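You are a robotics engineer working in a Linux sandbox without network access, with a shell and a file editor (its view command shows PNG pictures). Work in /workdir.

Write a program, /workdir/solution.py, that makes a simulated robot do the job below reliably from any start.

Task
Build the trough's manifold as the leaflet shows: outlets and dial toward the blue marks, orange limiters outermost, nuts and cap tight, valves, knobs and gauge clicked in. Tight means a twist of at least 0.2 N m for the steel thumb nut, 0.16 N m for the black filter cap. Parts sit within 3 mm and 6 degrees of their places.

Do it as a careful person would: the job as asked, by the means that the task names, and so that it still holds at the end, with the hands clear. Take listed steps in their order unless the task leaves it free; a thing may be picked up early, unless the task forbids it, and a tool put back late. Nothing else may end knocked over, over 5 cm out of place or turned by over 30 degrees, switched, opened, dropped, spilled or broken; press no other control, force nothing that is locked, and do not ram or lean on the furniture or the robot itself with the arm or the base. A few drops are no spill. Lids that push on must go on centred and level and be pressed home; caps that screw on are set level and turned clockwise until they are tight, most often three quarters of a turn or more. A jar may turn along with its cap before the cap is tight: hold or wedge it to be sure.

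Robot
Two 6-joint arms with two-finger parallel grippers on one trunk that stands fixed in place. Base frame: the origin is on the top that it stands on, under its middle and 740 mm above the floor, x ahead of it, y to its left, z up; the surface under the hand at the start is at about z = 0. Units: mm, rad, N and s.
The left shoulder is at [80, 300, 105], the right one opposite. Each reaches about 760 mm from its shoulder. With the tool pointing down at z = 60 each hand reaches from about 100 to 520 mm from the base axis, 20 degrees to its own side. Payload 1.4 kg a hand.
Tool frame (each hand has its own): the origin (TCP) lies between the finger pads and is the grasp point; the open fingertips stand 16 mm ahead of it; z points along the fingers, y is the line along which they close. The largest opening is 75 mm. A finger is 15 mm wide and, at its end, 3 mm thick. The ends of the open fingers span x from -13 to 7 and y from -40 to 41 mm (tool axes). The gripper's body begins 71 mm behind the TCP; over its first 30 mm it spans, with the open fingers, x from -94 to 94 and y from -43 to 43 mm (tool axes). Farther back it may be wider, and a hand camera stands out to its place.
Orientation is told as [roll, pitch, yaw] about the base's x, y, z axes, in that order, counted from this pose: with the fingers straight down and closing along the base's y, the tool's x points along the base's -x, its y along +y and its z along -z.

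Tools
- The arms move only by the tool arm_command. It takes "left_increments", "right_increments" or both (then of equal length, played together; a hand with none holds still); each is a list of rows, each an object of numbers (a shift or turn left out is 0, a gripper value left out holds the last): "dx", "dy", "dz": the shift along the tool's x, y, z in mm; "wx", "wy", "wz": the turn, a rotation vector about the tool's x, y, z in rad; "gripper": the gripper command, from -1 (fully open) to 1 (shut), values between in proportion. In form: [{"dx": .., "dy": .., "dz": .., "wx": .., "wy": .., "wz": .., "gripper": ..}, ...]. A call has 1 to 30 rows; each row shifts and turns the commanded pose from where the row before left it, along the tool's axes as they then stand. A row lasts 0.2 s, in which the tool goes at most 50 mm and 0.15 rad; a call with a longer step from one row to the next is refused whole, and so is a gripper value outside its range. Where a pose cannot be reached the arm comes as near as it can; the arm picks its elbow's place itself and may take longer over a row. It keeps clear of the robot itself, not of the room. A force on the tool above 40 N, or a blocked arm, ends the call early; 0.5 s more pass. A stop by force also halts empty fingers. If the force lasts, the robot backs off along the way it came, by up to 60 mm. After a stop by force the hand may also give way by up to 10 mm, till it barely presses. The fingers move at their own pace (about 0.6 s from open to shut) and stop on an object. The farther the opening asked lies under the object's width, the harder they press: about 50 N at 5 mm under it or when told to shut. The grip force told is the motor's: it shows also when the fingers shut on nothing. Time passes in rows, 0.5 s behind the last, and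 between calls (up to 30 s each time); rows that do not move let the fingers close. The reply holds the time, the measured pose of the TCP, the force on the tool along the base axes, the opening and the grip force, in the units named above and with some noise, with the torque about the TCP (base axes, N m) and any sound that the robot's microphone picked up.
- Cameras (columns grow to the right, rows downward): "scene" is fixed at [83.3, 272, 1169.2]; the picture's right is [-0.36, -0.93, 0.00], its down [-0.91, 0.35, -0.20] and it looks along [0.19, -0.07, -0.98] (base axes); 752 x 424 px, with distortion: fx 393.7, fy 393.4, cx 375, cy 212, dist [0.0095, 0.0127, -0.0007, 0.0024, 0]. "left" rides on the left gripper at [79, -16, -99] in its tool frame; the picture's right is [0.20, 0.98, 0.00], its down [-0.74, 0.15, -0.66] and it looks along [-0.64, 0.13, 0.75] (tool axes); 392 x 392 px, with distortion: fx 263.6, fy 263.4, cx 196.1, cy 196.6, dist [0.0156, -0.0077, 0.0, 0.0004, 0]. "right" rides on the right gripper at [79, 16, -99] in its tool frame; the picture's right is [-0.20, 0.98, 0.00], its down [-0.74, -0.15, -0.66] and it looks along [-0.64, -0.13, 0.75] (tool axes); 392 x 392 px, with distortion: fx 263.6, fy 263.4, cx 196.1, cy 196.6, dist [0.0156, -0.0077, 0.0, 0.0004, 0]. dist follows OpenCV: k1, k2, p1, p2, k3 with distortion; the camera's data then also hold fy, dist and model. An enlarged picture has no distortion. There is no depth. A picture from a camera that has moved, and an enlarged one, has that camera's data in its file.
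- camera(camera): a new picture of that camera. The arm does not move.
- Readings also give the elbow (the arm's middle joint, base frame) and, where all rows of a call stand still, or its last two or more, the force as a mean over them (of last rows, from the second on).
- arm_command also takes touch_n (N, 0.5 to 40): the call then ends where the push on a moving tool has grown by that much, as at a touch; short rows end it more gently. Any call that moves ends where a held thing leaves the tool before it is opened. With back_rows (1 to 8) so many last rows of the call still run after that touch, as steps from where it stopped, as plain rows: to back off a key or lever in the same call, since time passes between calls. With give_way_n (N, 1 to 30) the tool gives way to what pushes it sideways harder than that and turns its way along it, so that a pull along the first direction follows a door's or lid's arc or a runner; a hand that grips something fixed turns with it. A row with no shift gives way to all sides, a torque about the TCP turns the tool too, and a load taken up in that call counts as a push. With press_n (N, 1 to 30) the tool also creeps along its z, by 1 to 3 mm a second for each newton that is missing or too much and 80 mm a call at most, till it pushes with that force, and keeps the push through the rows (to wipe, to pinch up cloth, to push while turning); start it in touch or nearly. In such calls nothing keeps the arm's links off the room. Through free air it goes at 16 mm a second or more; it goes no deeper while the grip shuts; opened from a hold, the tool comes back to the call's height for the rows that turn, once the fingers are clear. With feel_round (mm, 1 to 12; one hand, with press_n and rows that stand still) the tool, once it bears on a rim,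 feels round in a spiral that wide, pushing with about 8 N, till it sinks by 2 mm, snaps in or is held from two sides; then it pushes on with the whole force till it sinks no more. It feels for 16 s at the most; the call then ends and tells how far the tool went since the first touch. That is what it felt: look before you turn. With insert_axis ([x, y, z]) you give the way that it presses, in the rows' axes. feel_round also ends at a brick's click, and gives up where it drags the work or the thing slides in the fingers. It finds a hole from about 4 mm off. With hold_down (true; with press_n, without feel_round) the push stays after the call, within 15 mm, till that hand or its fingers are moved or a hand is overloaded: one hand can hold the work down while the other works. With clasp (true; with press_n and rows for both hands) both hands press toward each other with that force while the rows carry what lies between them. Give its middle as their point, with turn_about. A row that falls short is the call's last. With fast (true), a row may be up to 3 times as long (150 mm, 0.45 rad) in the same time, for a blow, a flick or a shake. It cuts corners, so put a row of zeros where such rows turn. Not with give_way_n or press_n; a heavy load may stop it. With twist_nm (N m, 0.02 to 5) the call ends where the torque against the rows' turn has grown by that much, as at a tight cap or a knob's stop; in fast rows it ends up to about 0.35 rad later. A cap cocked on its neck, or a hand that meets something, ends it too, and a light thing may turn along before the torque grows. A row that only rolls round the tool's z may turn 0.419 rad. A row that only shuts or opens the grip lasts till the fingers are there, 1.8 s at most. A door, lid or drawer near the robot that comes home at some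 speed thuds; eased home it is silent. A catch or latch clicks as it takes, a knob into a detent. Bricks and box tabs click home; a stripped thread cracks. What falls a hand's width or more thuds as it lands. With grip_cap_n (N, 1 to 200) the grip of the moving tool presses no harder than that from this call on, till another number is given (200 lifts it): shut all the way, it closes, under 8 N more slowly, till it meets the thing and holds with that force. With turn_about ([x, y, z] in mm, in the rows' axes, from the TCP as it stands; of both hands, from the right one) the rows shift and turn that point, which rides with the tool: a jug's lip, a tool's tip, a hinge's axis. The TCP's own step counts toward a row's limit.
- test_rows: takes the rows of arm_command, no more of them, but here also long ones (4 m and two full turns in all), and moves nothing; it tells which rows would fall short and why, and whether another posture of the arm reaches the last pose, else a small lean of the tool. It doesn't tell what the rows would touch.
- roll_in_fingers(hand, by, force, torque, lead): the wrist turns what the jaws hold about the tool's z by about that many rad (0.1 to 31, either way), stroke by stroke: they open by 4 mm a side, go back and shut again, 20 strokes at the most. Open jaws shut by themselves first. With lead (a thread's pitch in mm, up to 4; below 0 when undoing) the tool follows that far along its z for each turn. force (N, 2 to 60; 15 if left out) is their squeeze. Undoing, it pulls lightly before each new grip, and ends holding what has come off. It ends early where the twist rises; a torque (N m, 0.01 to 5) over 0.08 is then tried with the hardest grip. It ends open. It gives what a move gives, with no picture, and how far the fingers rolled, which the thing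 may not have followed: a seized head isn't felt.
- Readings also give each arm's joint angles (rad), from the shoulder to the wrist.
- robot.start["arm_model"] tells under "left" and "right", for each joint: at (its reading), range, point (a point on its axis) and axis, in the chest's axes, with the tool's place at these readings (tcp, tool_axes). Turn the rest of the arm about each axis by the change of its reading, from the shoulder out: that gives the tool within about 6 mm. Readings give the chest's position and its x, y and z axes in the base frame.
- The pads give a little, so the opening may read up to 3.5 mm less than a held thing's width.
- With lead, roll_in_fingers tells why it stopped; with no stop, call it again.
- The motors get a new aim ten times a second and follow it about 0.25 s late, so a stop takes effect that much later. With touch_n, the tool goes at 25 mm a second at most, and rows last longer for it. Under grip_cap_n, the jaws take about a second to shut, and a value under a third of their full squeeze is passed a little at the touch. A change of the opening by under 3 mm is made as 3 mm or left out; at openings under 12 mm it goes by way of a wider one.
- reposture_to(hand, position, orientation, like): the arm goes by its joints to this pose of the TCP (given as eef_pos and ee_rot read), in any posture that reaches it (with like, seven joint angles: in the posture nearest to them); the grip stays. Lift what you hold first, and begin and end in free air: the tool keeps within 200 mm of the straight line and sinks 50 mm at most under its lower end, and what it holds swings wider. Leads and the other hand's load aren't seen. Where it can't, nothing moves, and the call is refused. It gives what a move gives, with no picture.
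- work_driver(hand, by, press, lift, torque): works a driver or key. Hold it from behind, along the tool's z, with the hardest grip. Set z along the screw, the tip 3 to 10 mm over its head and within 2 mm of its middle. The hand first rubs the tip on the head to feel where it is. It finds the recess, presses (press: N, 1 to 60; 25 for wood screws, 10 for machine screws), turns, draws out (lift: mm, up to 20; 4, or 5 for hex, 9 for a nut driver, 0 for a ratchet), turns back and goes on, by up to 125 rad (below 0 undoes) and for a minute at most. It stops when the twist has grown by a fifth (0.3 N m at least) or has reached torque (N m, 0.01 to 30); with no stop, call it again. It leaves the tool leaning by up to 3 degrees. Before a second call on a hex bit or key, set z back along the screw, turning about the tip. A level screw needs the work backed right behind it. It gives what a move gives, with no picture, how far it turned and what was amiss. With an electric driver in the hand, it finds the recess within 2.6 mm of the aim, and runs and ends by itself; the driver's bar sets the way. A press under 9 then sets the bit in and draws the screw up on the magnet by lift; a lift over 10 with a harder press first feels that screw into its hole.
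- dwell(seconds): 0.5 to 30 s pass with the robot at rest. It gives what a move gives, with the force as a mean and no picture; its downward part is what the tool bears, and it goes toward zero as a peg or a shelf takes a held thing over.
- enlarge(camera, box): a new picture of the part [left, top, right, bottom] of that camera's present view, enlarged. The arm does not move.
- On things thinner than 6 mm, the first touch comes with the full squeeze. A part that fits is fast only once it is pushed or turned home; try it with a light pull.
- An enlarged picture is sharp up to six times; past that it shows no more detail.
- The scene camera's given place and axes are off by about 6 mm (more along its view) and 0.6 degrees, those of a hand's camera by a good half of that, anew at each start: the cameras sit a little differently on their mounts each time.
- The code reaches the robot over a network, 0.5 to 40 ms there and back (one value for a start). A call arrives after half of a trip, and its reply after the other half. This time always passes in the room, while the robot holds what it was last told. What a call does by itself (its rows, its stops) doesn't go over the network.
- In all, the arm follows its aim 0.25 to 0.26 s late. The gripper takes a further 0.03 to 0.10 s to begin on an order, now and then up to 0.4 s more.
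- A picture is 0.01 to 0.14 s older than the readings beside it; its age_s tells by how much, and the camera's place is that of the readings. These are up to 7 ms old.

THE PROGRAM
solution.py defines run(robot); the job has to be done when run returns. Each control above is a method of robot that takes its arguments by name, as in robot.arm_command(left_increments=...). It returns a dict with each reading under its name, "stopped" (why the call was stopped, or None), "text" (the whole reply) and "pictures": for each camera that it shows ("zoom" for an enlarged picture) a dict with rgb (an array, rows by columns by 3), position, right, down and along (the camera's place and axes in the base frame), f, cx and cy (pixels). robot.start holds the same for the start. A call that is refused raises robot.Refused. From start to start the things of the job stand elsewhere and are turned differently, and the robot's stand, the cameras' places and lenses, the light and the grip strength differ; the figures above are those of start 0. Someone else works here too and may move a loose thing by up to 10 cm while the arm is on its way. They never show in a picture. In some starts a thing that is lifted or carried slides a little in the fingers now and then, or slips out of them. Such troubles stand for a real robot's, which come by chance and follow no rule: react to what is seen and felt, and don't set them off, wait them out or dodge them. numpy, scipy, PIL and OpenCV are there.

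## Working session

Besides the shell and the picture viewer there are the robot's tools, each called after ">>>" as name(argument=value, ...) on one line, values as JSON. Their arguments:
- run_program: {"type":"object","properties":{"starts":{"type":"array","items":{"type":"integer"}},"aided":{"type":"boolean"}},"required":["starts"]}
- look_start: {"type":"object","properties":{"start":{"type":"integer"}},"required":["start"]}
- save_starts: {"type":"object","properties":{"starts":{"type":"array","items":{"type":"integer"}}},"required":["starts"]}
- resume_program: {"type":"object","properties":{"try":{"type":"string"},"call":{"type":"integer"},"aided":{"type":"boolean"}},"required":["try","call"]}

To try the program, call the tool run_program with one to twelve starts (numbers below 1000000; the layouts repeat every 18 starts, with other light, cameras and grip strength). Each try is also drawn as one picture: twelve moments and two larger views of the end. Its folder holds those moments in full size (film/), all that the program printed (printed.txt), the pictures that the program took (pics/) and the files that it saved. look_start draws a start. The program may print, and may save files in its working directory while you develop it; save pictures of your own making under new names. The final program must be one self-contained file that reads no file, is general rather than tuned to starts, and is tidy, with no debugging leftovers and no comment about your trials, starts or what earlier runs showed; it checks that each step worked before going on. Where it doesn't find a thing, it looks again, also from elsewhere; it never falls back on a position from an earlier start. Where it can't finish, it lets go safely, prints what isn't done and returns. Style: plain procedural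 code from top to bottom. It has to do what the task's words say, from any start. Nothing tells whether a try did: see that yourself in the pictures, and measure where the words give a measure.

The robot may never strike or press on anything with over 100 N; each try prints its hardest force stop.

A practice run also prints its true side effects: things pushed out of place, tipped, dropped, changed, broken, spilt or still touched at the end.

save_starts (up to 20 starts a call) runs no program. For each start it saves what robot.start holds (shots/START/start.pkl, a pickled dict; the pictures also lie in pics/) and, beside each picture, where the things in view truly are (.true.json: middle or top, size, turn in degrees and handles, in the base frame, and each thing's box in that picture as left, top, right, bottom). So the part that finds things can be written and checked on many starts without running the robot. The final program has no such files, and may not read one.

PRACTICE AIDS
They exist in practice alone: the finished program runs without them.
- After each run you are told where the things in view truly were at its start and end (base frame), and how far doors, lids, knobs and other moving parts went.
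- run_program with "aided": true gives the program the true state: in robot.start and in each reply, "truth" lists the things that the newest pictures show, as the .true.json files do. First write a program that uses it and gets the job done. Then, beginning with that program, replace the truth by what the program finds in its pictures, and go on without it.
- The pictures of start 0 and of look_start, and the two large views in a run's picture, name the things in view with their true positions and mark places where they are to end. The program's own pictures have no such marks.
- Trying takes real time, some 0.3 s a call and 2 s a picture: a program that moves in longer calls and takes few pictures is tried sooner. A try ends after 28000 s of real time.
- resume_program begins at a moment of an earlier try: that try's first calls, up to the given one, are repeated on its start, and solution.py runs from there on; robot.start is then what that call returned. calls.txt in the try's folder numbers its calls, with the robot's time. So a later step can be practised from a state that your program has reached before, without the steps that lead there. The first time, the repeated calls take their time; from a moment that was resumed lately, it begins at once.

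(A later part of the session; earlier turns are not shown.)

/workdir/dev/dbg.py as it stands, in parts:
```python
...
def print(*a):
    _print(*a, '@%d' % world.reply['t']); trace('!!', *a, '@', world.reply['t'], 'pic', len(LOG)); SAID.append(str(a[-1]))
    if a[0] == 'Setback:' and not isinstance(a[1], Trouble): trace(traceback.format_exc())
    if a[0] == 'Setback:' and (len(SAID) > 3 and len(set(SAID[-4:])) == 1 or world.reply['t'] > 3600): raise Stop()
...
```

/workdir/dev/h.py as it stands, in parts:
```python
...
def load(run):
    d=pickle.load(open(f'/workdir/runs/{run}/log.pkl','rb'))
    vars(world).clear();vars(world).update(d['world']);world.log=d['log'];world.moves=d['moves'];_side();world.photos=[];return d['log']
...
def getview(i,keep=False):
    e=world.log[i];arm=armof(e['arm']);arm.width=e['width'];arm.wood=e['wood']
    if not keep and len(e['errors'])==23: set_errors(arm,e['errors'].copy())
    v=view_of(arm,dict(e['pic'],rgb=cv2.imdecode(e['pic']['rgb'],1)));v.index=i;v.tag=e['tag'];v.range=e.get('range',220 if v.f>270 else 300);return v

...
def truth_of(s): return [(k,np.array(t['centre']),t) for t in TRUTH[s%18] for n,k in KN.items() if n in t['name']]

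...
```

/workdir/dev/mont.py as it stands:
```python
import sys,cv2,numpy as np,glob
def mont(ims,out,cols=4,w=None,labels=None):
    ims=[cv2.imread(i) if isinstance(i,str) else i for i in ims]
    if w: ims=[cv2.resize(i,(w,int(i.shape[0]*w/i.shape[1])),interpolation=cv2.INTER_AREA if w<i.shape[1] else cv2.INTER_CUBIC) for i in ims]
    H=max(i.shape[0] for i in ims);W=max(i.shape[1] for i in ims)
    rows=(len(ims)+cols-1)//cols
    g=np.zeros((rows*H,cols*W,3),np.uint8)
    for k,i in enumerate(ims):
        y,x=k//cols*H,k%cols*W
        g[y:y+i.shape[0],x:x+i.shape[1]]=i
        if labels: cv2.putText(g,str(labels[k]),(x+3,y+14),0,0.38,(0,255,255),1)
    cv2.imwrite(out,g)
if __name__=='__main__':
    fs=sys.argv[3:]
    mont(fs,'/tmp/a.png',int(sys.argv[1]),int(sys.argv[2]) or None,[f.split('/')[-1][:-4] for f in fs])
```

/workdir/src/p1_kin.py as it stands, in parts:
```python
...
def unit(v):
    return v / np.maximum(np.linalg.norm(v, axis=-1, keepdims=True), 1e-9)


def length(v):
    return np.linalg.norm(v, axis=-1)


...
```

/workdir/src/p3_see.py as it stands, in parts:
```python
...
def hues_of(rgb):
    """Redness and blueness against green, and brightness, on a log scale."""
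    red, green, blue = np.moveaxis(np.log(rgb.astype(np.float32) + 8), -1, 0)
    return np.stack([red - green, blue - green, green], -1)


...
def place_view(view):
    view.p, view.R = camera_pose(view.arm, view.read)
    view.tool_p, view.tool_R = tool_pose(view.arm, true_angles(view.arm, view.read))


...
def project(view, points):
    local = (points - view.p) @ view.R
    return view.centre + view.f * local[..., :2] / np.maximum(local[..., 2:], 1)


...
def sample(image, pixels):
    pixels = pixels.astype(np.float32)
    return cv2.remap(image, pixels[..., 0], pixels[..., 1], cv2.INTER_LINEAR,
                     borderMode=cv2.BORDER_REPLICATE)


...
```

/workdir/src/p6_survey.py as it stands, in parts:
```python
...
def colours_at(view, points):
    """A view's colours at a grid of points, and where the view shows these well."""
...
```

View /tmp/a.png

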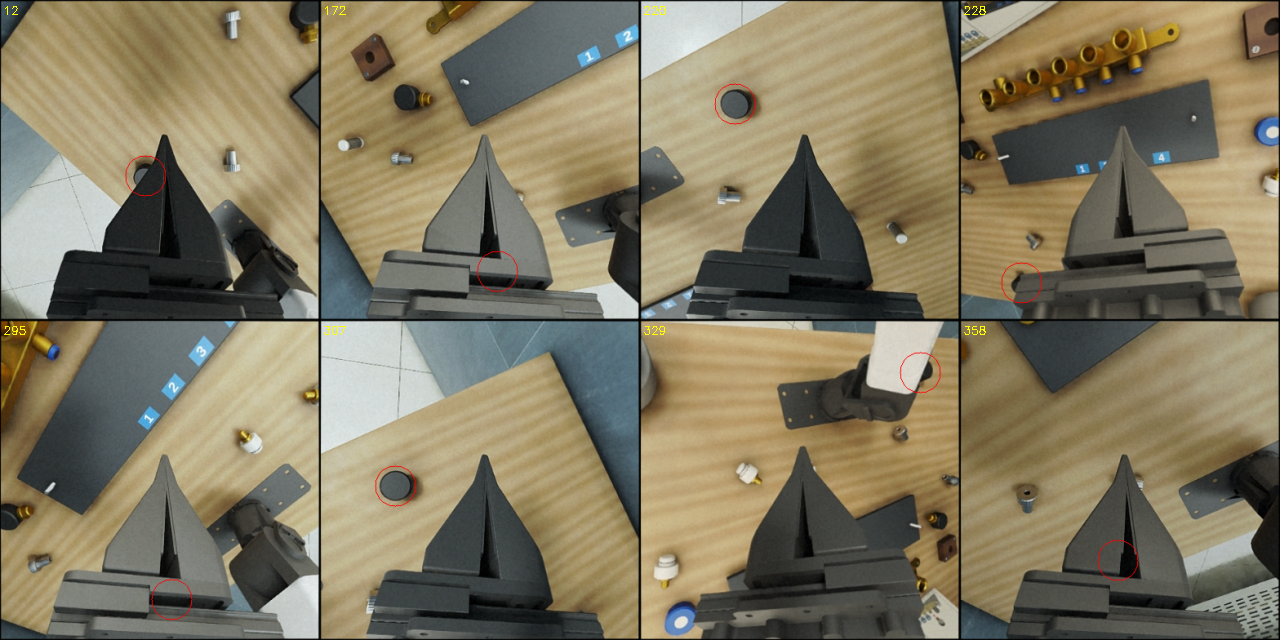

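```bash
cd /workdir; cat src/p3*; cat src/p4*
```

```text
# ---------------------------------------------------------------- shapes

def lathe(colour, corners, marks=(), hidden=(), place=(0, 0, 0), axes=np.eye(3), bore=0):
    """A round piece, from its corners as (height, radius).

    Each corner shows as a circle, but for those numbered in hidden; marks are further circles.
    """
    rings = [corner for i, corner in enumerate(corners) if i not in hidden] + list(marks)
    z, r = np.array(corners, float).T
    return Record(colour=colour, z=z, r=r, rings=np.array(rings, float).reshape(-1, 2), bore=bore,
                  p=np.array(place, float), R=axes)


def shape(pieces, lines=(), boxes=()):
    """Round pieces, straight edges (pairs of points) and solid boxes (pairs of corners)."""
    return Record(pieces=pieces, lines=np.array(lines, float).reshape(-1, 2, 3),
                  boxes=np.array(boxes, float).reshape(-1, 2, 3))


def joined(placed, reach=np.inf):
    """One shape from several placed ones, without the pieces that lie out of reach of its origin."""
    pieces = [Record(**dict(vars(piece), p=p + R @ piece.p, R=R @ piece.R))
              for form, p, R in placed for piece in form.pieces]
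    return shape([piece for piece in pieces if length(piece.p[:2]) < reach],
                 np.vstack([p + form.lines @ R.T for form, p, R in placed]),
                 np.vstack([p + form.boxes for form, p, _ in placed]))


def is_inside(form, points, depth=0.25):
    inside = np.zeros(points.shape[:-1], bool)
    for piece in form.pieces:
        x, y, z = np.moveaxis((points - piece.p) @ piece.R, -1, 0)
        out = x * x + y * y
        near = (out < (piece.r.max() - depth) ** 2) & (out >= piece.bore ** 2)
        radius = np.minimum(np.interp(z[near] - depth, piece.z, piece.r, 0, 0),
                            np.interp(z[near] + depth, piece.z, piece.r, 0, 0))
        inside[near] |= np.sqrt(out[near]) < radius - depth
    for low, high in form.boxes:
        inside |= ((points > low + depth) & (points < high - depth)).all(-1)
    return inside


def in_fingers(points, width, margin):
    """Whether points, given in the tool's axes, lie in a finger."""
    x, z, out = points[..., 0], points[..., 2], abs(points[..., 1]) - width / 2
    thick = np.interp(z, [-75, -52, -9, 16], [24, 22, 8, 3])
    back = np.interp(z, [-56, -42, 16], [-96, -60, -8])
    return ((z < 16 + margin) & (z > -75) & (x < 7 + margin) & (x > back - margin)
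            & (out > -margin) & (out < thick + margin))


def edges_of(form, eye, spacing):
    """Points on the edges of a shape as seen from eye, with the edges' directions."""
    points, directions = [], []
    stretches = list(form.lines)
    for piece in form.pieces:
        for z, r in piece.rings:
            count = int(np.clip(2 * np.pi * r / spacing, 12, 72))
            frames = piece.R @ rot(2, np.arange(count) * 2 * np.pi / count)
            points.append(piece.p + frames @ [r, 0, z])
            directions.append(frames[:, :, 1])
        local = (eye - piece.p) @ piece.R
        for z0, z1, r0, r1 in zip(piece.z, piece.z[1:], piece.r, piece.r[1:]):
            if z1 - z0 > 2.5 and r0 == r1 and length(local[:2]) > 1.5 * r0:
                for side in (1, -1):
                    frame = piece.R @ rot(2, heading(local) + side * np.arccos(r0 / length(local[:2])))
                    stretches.append([piece.p + frame @ [r0, 0, z0], piece.p + frame @ [r0, 0, z1]])
    for a, b in stretches:
        count = int(np.clip(length(b - a) / spacing, 2, 60))
        points.append(a + (np.arange(count)[:, None] + 0.5) / count * (b - a))
        directions.append(np.tile(unit(b - a), (count, 1)))
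    return np.vstack(points), np.vstack(directions)


# ---------------------------------------------------------------- pictures

def camera_pose(arm, q, errors=None):
    """The true pose of a hand's camera when the motors read q."""
    foot, errors = (arm, arm.errors) if errors is None else (footing(arm, errors), errors)
    p, R = tool_pose(foot, true_angles(arm, q, errors))
    return p + R @ (arm.mount_p + errors[12:15]), R @ turn(errors[15:18]) @ arm.mount_R


def picture_axes(picture):
    left, _, right = np.linalg.svd(np.array([picture["right"], picture["down"], picture["along"]]).T)
    return left @ right


def slopes_of(rgb, blur):
    smooth = cv2.GaussianBlur(np.log(rgb.astype(np.float32) + 25), (0, 0), blur)
    return [cv2.Sobel(smooth, cv2.CV_32F, 1 - k, k, ksize=3) / 8 for k in (0, 1)]


def hues_of(rgb):
    """Redness and blueness against green, and brightness, on a log scale."""
    red, green, blue = np.moveaxis(np.log(rgb.astype(np.float32) + 8), -1, 0)
    return np.stack([red - green, blue - green, green], -1)


def learn_wood(view):
    """Notes the bench top's colour in this camera; all other colours are judged against it."""
    hues = hues_of(view.rgb[::4, ::4]).reshape(-1, 3)
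    view.arm.wood_pixels.append(hues[(abs(hues[:, :2] - [0.23, -0.48]) < [0.17, 0.27]).all(1)])
    pixels = np.vstack(view.arm.wood_pixels)
    if len(pixels) > 500:
        view.arm.wood = np.median(pixels, 0)


def colours_of(arm, rgb):
    """For each colour, how well each pixel has it, from 0 to 1."""
    red, blue, light = np.moveaxis(hues_of(rgb) - np.float32(arm.wood), -1, 0)

    def ramp(value, none, full):
        return np.clip((value - none) / (full - none), 0, 1)

    sky = ramp(blue - red, 0.8, 1.05) * ramp(red, -0.25, -0.35) * ramp(blue, 0.3, 0.45)
    grey = ramp(blue, 0.12, 0.28) * ramp(red, 0.08, -0.02) * ramp(red, -0.65, -0.5) * (1 - sky)
    maps = {"blue": sky,
            "green": ramp(red, -0.35, -0.55) * ramp(blue, 0.3, 0.18),
            "orange": ramp(red, 0.22, 0.36) * ramp(blue, -0.85, -0.65) * ramp(light, -1.5, -1.2),
            "brass": ramp(blue, -0.25, -0.55) * ramp(red, 0.7, 0.5) * ramp(red, -0.4, -0.3),
            "white": grey * ramp(light, -0.6, -0.1), "black": grey * ramp(light, -0.45, -0.8), "grey": grey}
    maps.update(bright=np.maximum(maps["green"], maps["orange"]), hole=ramp(light, -1.2, -1.8))
    return maps


def view_of(arm, picture):
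    """A picture without distortion, with the true pose of its camera."""
    rgb, f = picture["rgb"], picture["f"]
    if picture.get("dist") is not None:
        ideal = np.array([[f, 0, picture["cx"]], [0, f, picture["cy"]], [0, 0, 1]])
        rgb = cv2.undistort(rgb, ideal, np.array(picture["dist"], float))
    R = picture_axes(picture) @ arm.mount_R.T
    view = Record(arm=arm, rgb=rgb, f=f, centre=np.array([picture["cx"], picture["cy"]]) - 0.5,
                  read=solve(arm.told, np.array(picture["position"]) - R @ arm.mount_p, R), width=arm.width)
    view.slope, view.small, view.range = slopes_of(rgb, 1.0), {}, 300
    place_view(view)
    return view


def place_view(view):
    view.p, view.R = camera_pose(view.arm, view.read)
    view.tool_p, view.tool_R = tool_pose(view.arm, true_angles(view.arm, view.read))


def photo(arm):
    view = view_of(arm, world.robot.camera(camera=arm.name)["pictures"][arm.name])
    learn_wood(view)
    return view


def close_up(arm, point, radius):
    """An enlarged picture of what lies within radius of a point."""
    p, R = camera_pose(arm, arm.read)
    local = (point - p) @ R
    half = float(np.clip(arm.f * radius * length(local) / local[2] ** 2, 30, 190))
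    u, v = np.clip(arm.centre + arm.f * local[:2] / local[2], half, 392 - half).tolist()
    reply = world.robot.enlarge(camera=arm.name, box=[u - half, v - half, u + half, v + half])
    view = view_of(arm, reply["pictures"]["zoom"])
    view.range = length(local)
    return view


def project(view, points):
    local = (points - view.p) @ view.R
    return view.centre + view.f * local[..., :2] / np.maximum(local[..., 2:], 1)


def in_picture(view, pixels, border=3):
    return ((pixels > border) & (pixels < np.array(view.rgb.shape[1::-1]) - 1 - border)).all(-1)


def behind_fingers(view, points, margin=1.5):
    """Whether a finger stands between the camera and these points."""
    eye, local = (view.p - view.tool_p) @ view.tool_R, (points - view.tool_p) @ view.tool_R
    reach = np.minimum(length(local - eye) - 2 * margin - 1, 200)[..., None, None]
    rays = eye + unit(local - eye)[..., None, :] * (60 + (reach - 60) * np.linspace(0, 1, 48)[:, None])
    seen = (points - view.p) @ view.R
    return in_fingers(rays, view.width, margin).any(-1) | (seen[..., 1] > 0.35 * seen[..., 2])


def sample(image, pixels):
    pixels = pixels.astype(np.float32)
    return cv2.remap(image, pixels[..., 0], pixels[..., 1], cv2.INTER_LINEAR,
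                     borderMode=cv2.BORDER_REPLICATE)


# ---------------------------------------------------------------- fitting shapes to pictures

def outline(view, form, p, R, covers=(), spacing=9):
    """The edges of a placed shape that a view should show: points, pixels and normals."""
    points, directions = edges_of(form, (view.p - p) @ R, spacing * view.range / view.f)
    points, directions = p + points @ R.T, directions @ R.T
    shown = in_picture(view, project(view, points))
    shown[shown] = ~behind_fingers(view, points[shown])
    screens = [(form, p, R, np.geomspace(0.6, 60, 26), 0.25)]
    screens += [(*cover, np.arange(1, 110, 2.0), -0.5) for cover in covers]
    for screen, screen_p, screen_R, steps, depth in screens:
        rays = points[shown, None] + unit(view.p - points[shown])[:, None] * steps[:, None]
        shown[shown] = ~is_inside(screen, (rays - screen_p) @ screen_R, depth).any(1)
    points, pixels = points[shown], project(view, points[shown])
    tangents = unit(project(view, points + 0.01 * directions[shown]) - pixels)
    return points, pixels, tangents[:, ::-1] * [1, -1]


def patches(view, form, p, R):
    """Pixels well within each round piece of a placed shape, with the piece's colour."""
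    found = []
    for piece in form.pieces:
        z = np.interp([0.1, 0.5, 0.9], [0, 1], piece.z[[0, -1]])
        rings = np.c_[0.8 * np.interp(z, piece.z, piece.r), 0 * z, z]
        points = piece.p + apply(rot(2, np.arange(8) * np.pi / 4)[:, None], rings).reshape(-1, 3) @ piece.R.T
        rays = points[:, None] + unit((view.p - p) @ R - points)[:, None] * np.arange(2, 50, 3)[:, None]
        points = points[~is_inside(shape([other for other in form.pieces if other is not piece]), rays).any(1)]
        points = p + points @ R.T
        pixels = project(view, points[~behind_fingers(view, points)])
        found.append((piece.colour, pixels[in_picture(view, pixels)]))
    return found


def edges_near(view, pixels, normals, reach):
    """Along each pixel's normal: where edges lie that run its way, and how clear they are."""
    steps = np.arange(-int(reach) - 2, int(reach) + 3)
    probes = pixels[:, None] + steps[:, None] * normals[:, None]
    gx, gy = (sample(slope, probes) for slope in view.slope)
    nx, ny = normals.T[:, :, None, None]
    across, along = length(gx * nx + gy * ny), length(gx * ny - gy * nx)
    before, here, after = across[:, :-2], across[:, 1:-1], across[:, 2:]
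    peaks = (here >= before) & (here > after) & (here > 0.015) & (here > 1.8 * along[:, 1:-1])
    places = steps[1:-1] + peaks * 0.5 * (before - after) / np.minimum(before - 2 * here + after, -1e-9)
    return places, peaks * here / (here + 0.03)


def small_maps(view, shrink):
    """A shrunk view: how strongly edges run in each of eight directions, and its colours."""
    if shrink not in view.small:
        rgb = cv2.resize(view.rgb, None, fx=1 / shrink, fy=1 / shrink, interpolation=cv2.INTER_AREA)
        gx, gy = slopes_of(rgb, 0.6)
        xx, xy, yy = (gx * gx).sum(2), (gx * gy).sum(2), (gy * gy).sum(2)
        strength = np.sqrt(xx + yy)
        ridge = np.maximum(strength - 0.8 * cv2.GaussianBlur(strength, (0, 0), 2), 0)
        ridge = ridge ** 2 / (ridge ** 2 + 0.03 ** 2)
        double_angle = np.arctan2(2 * xy, xx - yy)
        maps = colours_of(view.arm, rgb)
        for k in range(8):
            fitting = ridge * np.maximum(np.cos(double_angle - k * np.pi / 4), 0) ** 2
            fitting = cv2.GaussianBlur(fitting.astype(np.float32), (0, 0), 0.8)
            maps[k] = 1.5 * fitting - 0.7 * cv2.blur(fitting, (15, 15))
        view.small[shrink] = maps
    return view.small[shrink]


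def slide_search(view, form, p, R, within, covers=(), grain=0.6):
    """Slides a shape over the picture by up to within mm; returns the best score and its place."""
    pixel_size = min((p - view.p) @ view.R[:, 2], view.range) / view.f
    shrink = int(np.clip(round(grain / pixel_size), 1, 8))
    _, pixels, normals = outline(view, form, p, R, covers, 3 * shrink)
    if len(pixels) < 12:
        return 0.0, p
    directions = np.rint(heading(normals) * 8 / np.pi).astype(int) % 8
    groups = [(k, pixels[directions == k], 1 / (len(pixels) + 10)) for k in range(8)]
    coloured = patches(view, form, p, R)
    groups += [(colour, some, 0.4 / (sum(len(group) for _, group in coloured) + 4)) for colour, some in coloured]
    n = int(min(within / pixel_size / shrink, 90)) + 1
    maps, total = small_maps(view, shrink), np.zeros((2 * n + 1, 2 * n + 1), np.float32)
    for key, some, weight in groups:
        padded = np.pad(maps[key] * np.float32(weight), ((n, n + 1), (n, n + 1)))
        for u, v in ((some + 0.5) / shrink).astype(int):
            total += padded[v:v + 2 * n + 1, u:u + 2 * n + 1]
    v, u = np.unravel_index(total.argmax(), total.shape)
    return total[v, u], p + view.R[:, :2] @ [u - n, v - n] * shrink * pixel_size


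def refine(views, form, p, R, prior, spread, covers=(), slack=1.0):
    """Draws a shape's outline onto the edges in the views, from up to about slack mm off.

    prior is the expected pose; spread tells how far the shape may be off it in x, y, z and in its turn.
    Returns the pose, its certainty, and the share and the number of outline points that were met.
    """
    stiffness = np.diag(1 / np.square(spread))
    pixel_size = views[0].range / views[0].f
    for blur in np.geomspace(np.clip(slack / pixel_size, 2, 12), 1, 6):
        slopes, places, clearness, counts = [], [], [], []
        for view in views:
            points, pixels, normals = outline(view, form, p, R, covers, max(7, 2 * blur))
            if len(points):
                local = (points - view.p) @ view.R
                inward = -(normals * local[:, :2]).sum(1) / local[:, 2]
                pull = np.c_[normals, inward] * view.f / local[:, 2:] @ view.R.T
                slopes.append(np.c_[pull, np.cross(points - p, pull)])
                near = edges_near(view, pixels, normals, 2.5 * blur)
                places.append(near[0])
                clearness.append(near[1])
                crowded = (length(pixels[:, None] - pixels) < 6) & (abs(normals @ normals.T) > 0.8)
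                counts.append(1 / crowded.sum(1))
        if sum(map(len, slopes)) < 10:
            return Record(p=p, R=R, share=0.0, count=0, certainty=np.zeros((6, 6)))
        slopes, places, clearness = np.vstack(slopes), np.vstack(places), np.vstack(clearness)
        counts = np.concatenate(counts)
        off, step = np.r_[prior[0] - p, turn_vector(prior[1] @ R.T)], np.zeros(6)
        for _ in range(8):
            weights = clearness * np.exp(-0.5 * np.square((places - (slopes @ step)[:, None]) / blur))
            weights *= (counts / blur ** 2 / (weights.sum(1) + 0.25))[:, None]
            certainty = slopes.T * weights.sum(1) @ slopes
            step = np.linalg.solve(certainty + stiffness, slopes.T @ (weights * places).sum(1) + stiffness @ off)
        p, R = p + step[:3], turn(step[3:]) @ R
    met = counts[((abs(places - (slopes @ step)[:, None]) < 1.4) & (clearness > 0)).any(1)].sum()
    return Record(p=p, R=R, share=met / (counts.sum() + 5), count=met, certainty=certainty)


def colour_share(view, form, p, R):
    """How much of a placed shape has its colours in the view."""
    maps = small_maps(view, 2)
    values = [sample(maps[colour], (some[None] + 0.5) / 2 - 0.5)[0]
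              for colour, some in patches(view, form, p, R) if len(some)]
    return float(np.concatenate(values).mean()) if values else 0.0


def find_shape(view, form, poses, within, spread, covers=()):
    """The best fit of a shape within so many mm of any of the given poses."""
    slid = sorted((slide_search(view, form, p, R, within, covers) + (p, R) for p, R in poses),
                  key=lambda found: -found[0])
    starts = [(start, p, R, slack) for score, start, p, R in slid[:3] for slack in (1.2, 0.6)
              if score > 0.7 * slid[0][0] or score == slid[0][0]]
    starts += [(p, p, R, 1.2) for p, R in poses if len(poses) == 1]
    fits = [refine([view], form, start, R, (p, R), spread, covers, slack) for start, p, R, slack in starts]
    best = max(fits, key=lambda fit: fit.share)
    best.colour = colour_share(view, form, best.p, best.R)
    return best


# ---------------------------------------------------------------- the parts

def rectangle(x, y, z, dx, dy):
    corners = [(x - dx, y - dy, z), (x + dx, y - dy, z), (x + dx, y + dy, z), (x - dx, y + dy, z)]
    return list(zip(corners, corners[1:] + corners[:1]))


SHAPES = {
    "limiter": shape([lathe("bright", [(0, 7.85), (16.2, 7.85), (17.8, 6.6)], [(17.8, 2.9), (8.9, 7.85)])]),
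    "knob": shape([lathe("blue", [(0, 17.5), (12.65, 17.5), (15, 15.55)], [(15, 7.06)])]),
    "cap": shape([lathe("black", [(0, 18.5), (25.7, 18.5), (28, 16.55)])]),
    "filter": shape([lathe("grey", [(0, 8.2), (1.2, 9.5), (5.5, 9.5), (35, 9.5)], hidden=[0, 3]),
                     lathe("white", [(35, 9.55), (38.3, 9.55), (40, 8.05)])]),
    "valve": shape([lathe("white", [(0, 6.5), (1.5, 8), (9, 8), (9, 12), (21.5, 12), (23, 10.5)], [(4.5, 8)]),
                    lathe("brass", [(23, 6.8), (26.7, 6.8), (26.7, 3.9), (35.7, 3.9), (37, 2.6)])]),
    "nut": shape([lathe("grey", [(0, 7.5), (22, 7.5), (22, 12.5), (32, 12.5), (33, 11.5)], [(33, 3.3), (0, 4.5)])]),
    "gauge": shape([lathe("brass", [(0, 6.45), (1.3, 7.95), (9.3, 7.95), (9.3, 10.95), (14.5, 10.95), (14.5, 5.9),
                                    (22, 5.9)], hidden=[6]),
                    lathe("grey", [(-10.6, 18.07), (-8.4, 20), (8.7, 20), (10.8, 18.07)],
                          place=(0, 0, 42), axes=rot(1, np.pi / 2))]),
}
SIZES = {"limiter": (18, 8), "knob": (15, 17.5), "cap": (28, 18.5), "filter": (40, 9.5),
         "valve": (37, 12), "nut": (33, 12.5), "gauge": (62, 20), "pipe": (54, 0)}
WEIGHTS = {"limiter": 0, "knob": 0.1, "cap": 0.1, "filter": 0.1, "valve": 0.2, "nut": 0.6, "gauge": 0.6, "pipe": 6}
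# How each kind can rest, the usual way first: its tilt in degrees and the height of its middle.
RESTING = {"limiter": [(0, 9), (90, 8), (180, 9)], "knob": [(0, 7.5), (90, 17.5), (180, 7.5)],
           "cap": [(0, 14), (90, 18.5), (180, 14)], "filter": [(0, 20), (90, 9.5), (180, 20)],
           "valve": [(90, 12), (76, 14), (62, 15), (108, 13), (0, 18.5)],
           "nut": [(77, 11), (90, 12.5), (0, 16.5), (180, 16.5)], "gauge": [(90, 11), (106, 17)],
           "pipe": [(0, 27)]}
ON_RIM = rot(2, -np.pi / 2)
FILTER_Y, GAUGE_Y, OUTLET_Y, LUG_Y = 118, 66.6, [16.5, -29.5, -75.5, -121.5], [175, -175]
RIM, BOARD_TOP, HOLDER_TOP = 54, 12, 16
# The two holder blocks beside the board: x, y and half their length.
HOLDERS = [(110, 303, 27.3), (80, -345, 100)]
# The things of the next workplace, to the right: stretches with their radius and height.
NEIGHBOURS = [((5, -540), (155, -540), 14, 103), ((5, -540), (5, -710), 14, 103), ((155, -540), (155, -710), 14, 103),
              ((80, -620), (80, -1200), 90, 103), ((38, -575), (50, -632), 32, 114), ((-85, -670), (-85, -1200), 45, 45)]


def pipe_shape():
    pieces = [lathe("brass", [(26, 14.2), (53, 14.1)], [(53, 12.35), (51.4, 11)], [0], (0, FILTER_Y, 0), bore=12.3)]
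    pieces += [lathe("brass", [(26, 12.3), (RIM, 12.3)], [(RIM, 9.9), (52.4, 8.5)], [0], (0, y, 0), bore=9.9)
               for y in [GAUGE_Y] + OUTLET_Y]
    pieces += [lathe("brass", [(0, 10.8), (4.3, 10.8)], [(4.3, 3.9)], [0], (0, y, 0)) for y in LUG_Y]
    for colour, corners in (("brass", [(13, 8.9), (30.2, 8.9)]), ("blue", [(30.2, 7.9), (34.9, 7.9)])):
        pieces += [lathe(colour, corners, [], [0], (0, y, 13), rot(1, -np.pi / 2)) for y in OUTLET_Y]
    straps = [((x, side * 143, 4.3), (x, side * 168, 4.3)) for x in (8.9, -8.9) for side in (1, -1)]
    return shape(pieces, straps, [[(-13, -141, 0), (13, 141, 26)], [(-8, -170, 0), (8, 170, 5.5)]])


def board_shape():
    studs = [lathe("grey", [(0, 3), (22.3, 3), (23.8, 2.05)], [], [1], (0, y, 0)) for y in LUG_Y]
    marks = [line for y in OUTLET_Y for line in rectangle(-48.4, y - 0.4, 0.2, 8.2, 12.2)]
    return shape(studs, rectangle(-8.2, 0, -0.5, 52.1, 199.8) + marks)


SHAPES.update(pipe=pipe_shape(), board=board_shape())
```

```bash
cd /workdir; export OMP_NUM_THREADS=1 OPENBLAS_NUM_THREADS=1; ls runs | tail -50 | tr '\n' ' '; cat > /tmp/t.py <<'E'
exec(open('/workdir/dev/h.py').read())
import os
for run in sorted(glob.glob('/workdir/runs/03[579]_*/log.pkl')):
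    run=run.split('/')[-2]; s=int(run.split('start')[1])
    log=load(run)
    out={}
    for kind in ('cap','gauge'):
        c=[c for k,c,t in truth_of(s) if k==kind]
        if not c: continue
        c=c[0].astype(float)
        if kind=='gauge':
            continue
        res=[]
        for i,e in enumerate(log):
            if e['pic']['f']>270 or e['t']>560 or e['width']>5: continue
            v=getview(i,keep=True); place_view(v)
            pts=c+np.array([[[x,y,13] for x in (-7,0,7)] for y in (-7,0,7)],float)
            m,sh=colours_at(v,pts)
            if sh.min()>0 and length(c-v.p)<480:
                h=np.median(hues_of(sample(v.rgb,project(v,pts))).reshape(-1,3),0)-v.arm.wood
                res.append((round(float(h[2]),2),round(float(m['grey'].mean()),1),round(float(-unit(c-v.p)[2]),2)))
        print(run,kind,sorted(res)[::-1][:9])
E
python /tmp/t.py
```

```text
033_start32 033_start34 033_start35 033_start43 033_start56 034_start0 034_start1 034_start2 034_start3 034_start4 034_start5 035_start0 035_start1 036_start36 036_start39 036_start40 036_start41 036_start44 036_start46 036_start48 036_start49 036_start50 036_start52 036_start53 036_start74 037_start21 037_start26 037_start27 037_start31 037_start33 037_start37 037_start42 037_start47 037_start59 037_start61 037_start68 037_start71 038_start27 039_start108 039_start109 039_start110 039_start111 039_start112 039_start117 039_start118 039_start120 039_start122 039_start123 039_start124 039_start125 037_start26 cap [(-1.47, 1.0, 0.91), (-1.54, 1.0, 0.86)]
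037_start27 cap [(-1.2, 1.0, 0.74), (-1.36, 1.0, 0.82), (-1.46, 1.0, 0.81)]
037_start31 cap [(-1.15, 1.0, 0.98), (-1.21, 0.9, 0.94)]
037_start33 cap [(-1.11, 1.0, 0.92)]
037_start42 cap [(-1.26, 1.0, 0.98), (-1.51, 1.0, 0.79)]
037_start47 cap [(-1.05, 1.0, 0.73), (-1.07, 1.0, 0.89), (-1.15, 1.0, 0.8), (-1.19, 1.0, 0.91), (-1.27, 1.0, 0.8), (-1.36, 1.0, 0.87), (-1.43, 1.0, 0.95), (-1.5, 1.0, 0.76)]
037_start61 cap [(-1.18, 1.0, 0.97), (-1.37, 1.0, 0.68), (-1.49, 1.0, 0.8)]
037_start68 cap [(-1.04, 1.0, 0.78), (-1.25, 1.0, 0.83)]
037_start71 cap [(-0.42, 1.0, 0.74), (-0.59, 1.0, 0.94), (-0.79, 1.0, 0.97), (-0.84, 1.0, 0.96), (-1.3, 1.0, 0.84), (-1.49, 1.0, 0.77)]
039_start110 cap [(-1.02, 1.0, 1.0)]
039_start111 cap [(-1.13, 1.0, 0.8), (-1.21, 1.0, 0.96), (-1.46, 1.0, 0.9)]
039_start112 cap [(-0.44, 1.0, 0.99), (-0.51, 1.0, 0.98)]
039_start117 cap [(-1.23, 1.0, 0.81), (-1.27, 1.0, 0.65), (-1.6, 1.0, 0.94)]
039_start120 cap [(-1.24, 1.0, 0.96)]
039_start123 cap [(-1.26, 1.0, 0.93), (-1.33, 1.0, 0.53), (-1.49, 1.0, 0.85)]
039_start124 cap [(-0.73, 1.0, 0.98), (-0.99, 1.0, 0.56), (-1.21, 1.0, 0.87), (-1.44, 1.0, 0.78), (-1.45, 1.0, 0.97), (-1.48, 1.0, 0.77), (-1.5, 1.0, 0.95)]
039_start125 cap [(-0.54, 1.0, 0.93), (-0.7, 1.0, 0.97), (-1.37, 1.0, 0.84)]
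```

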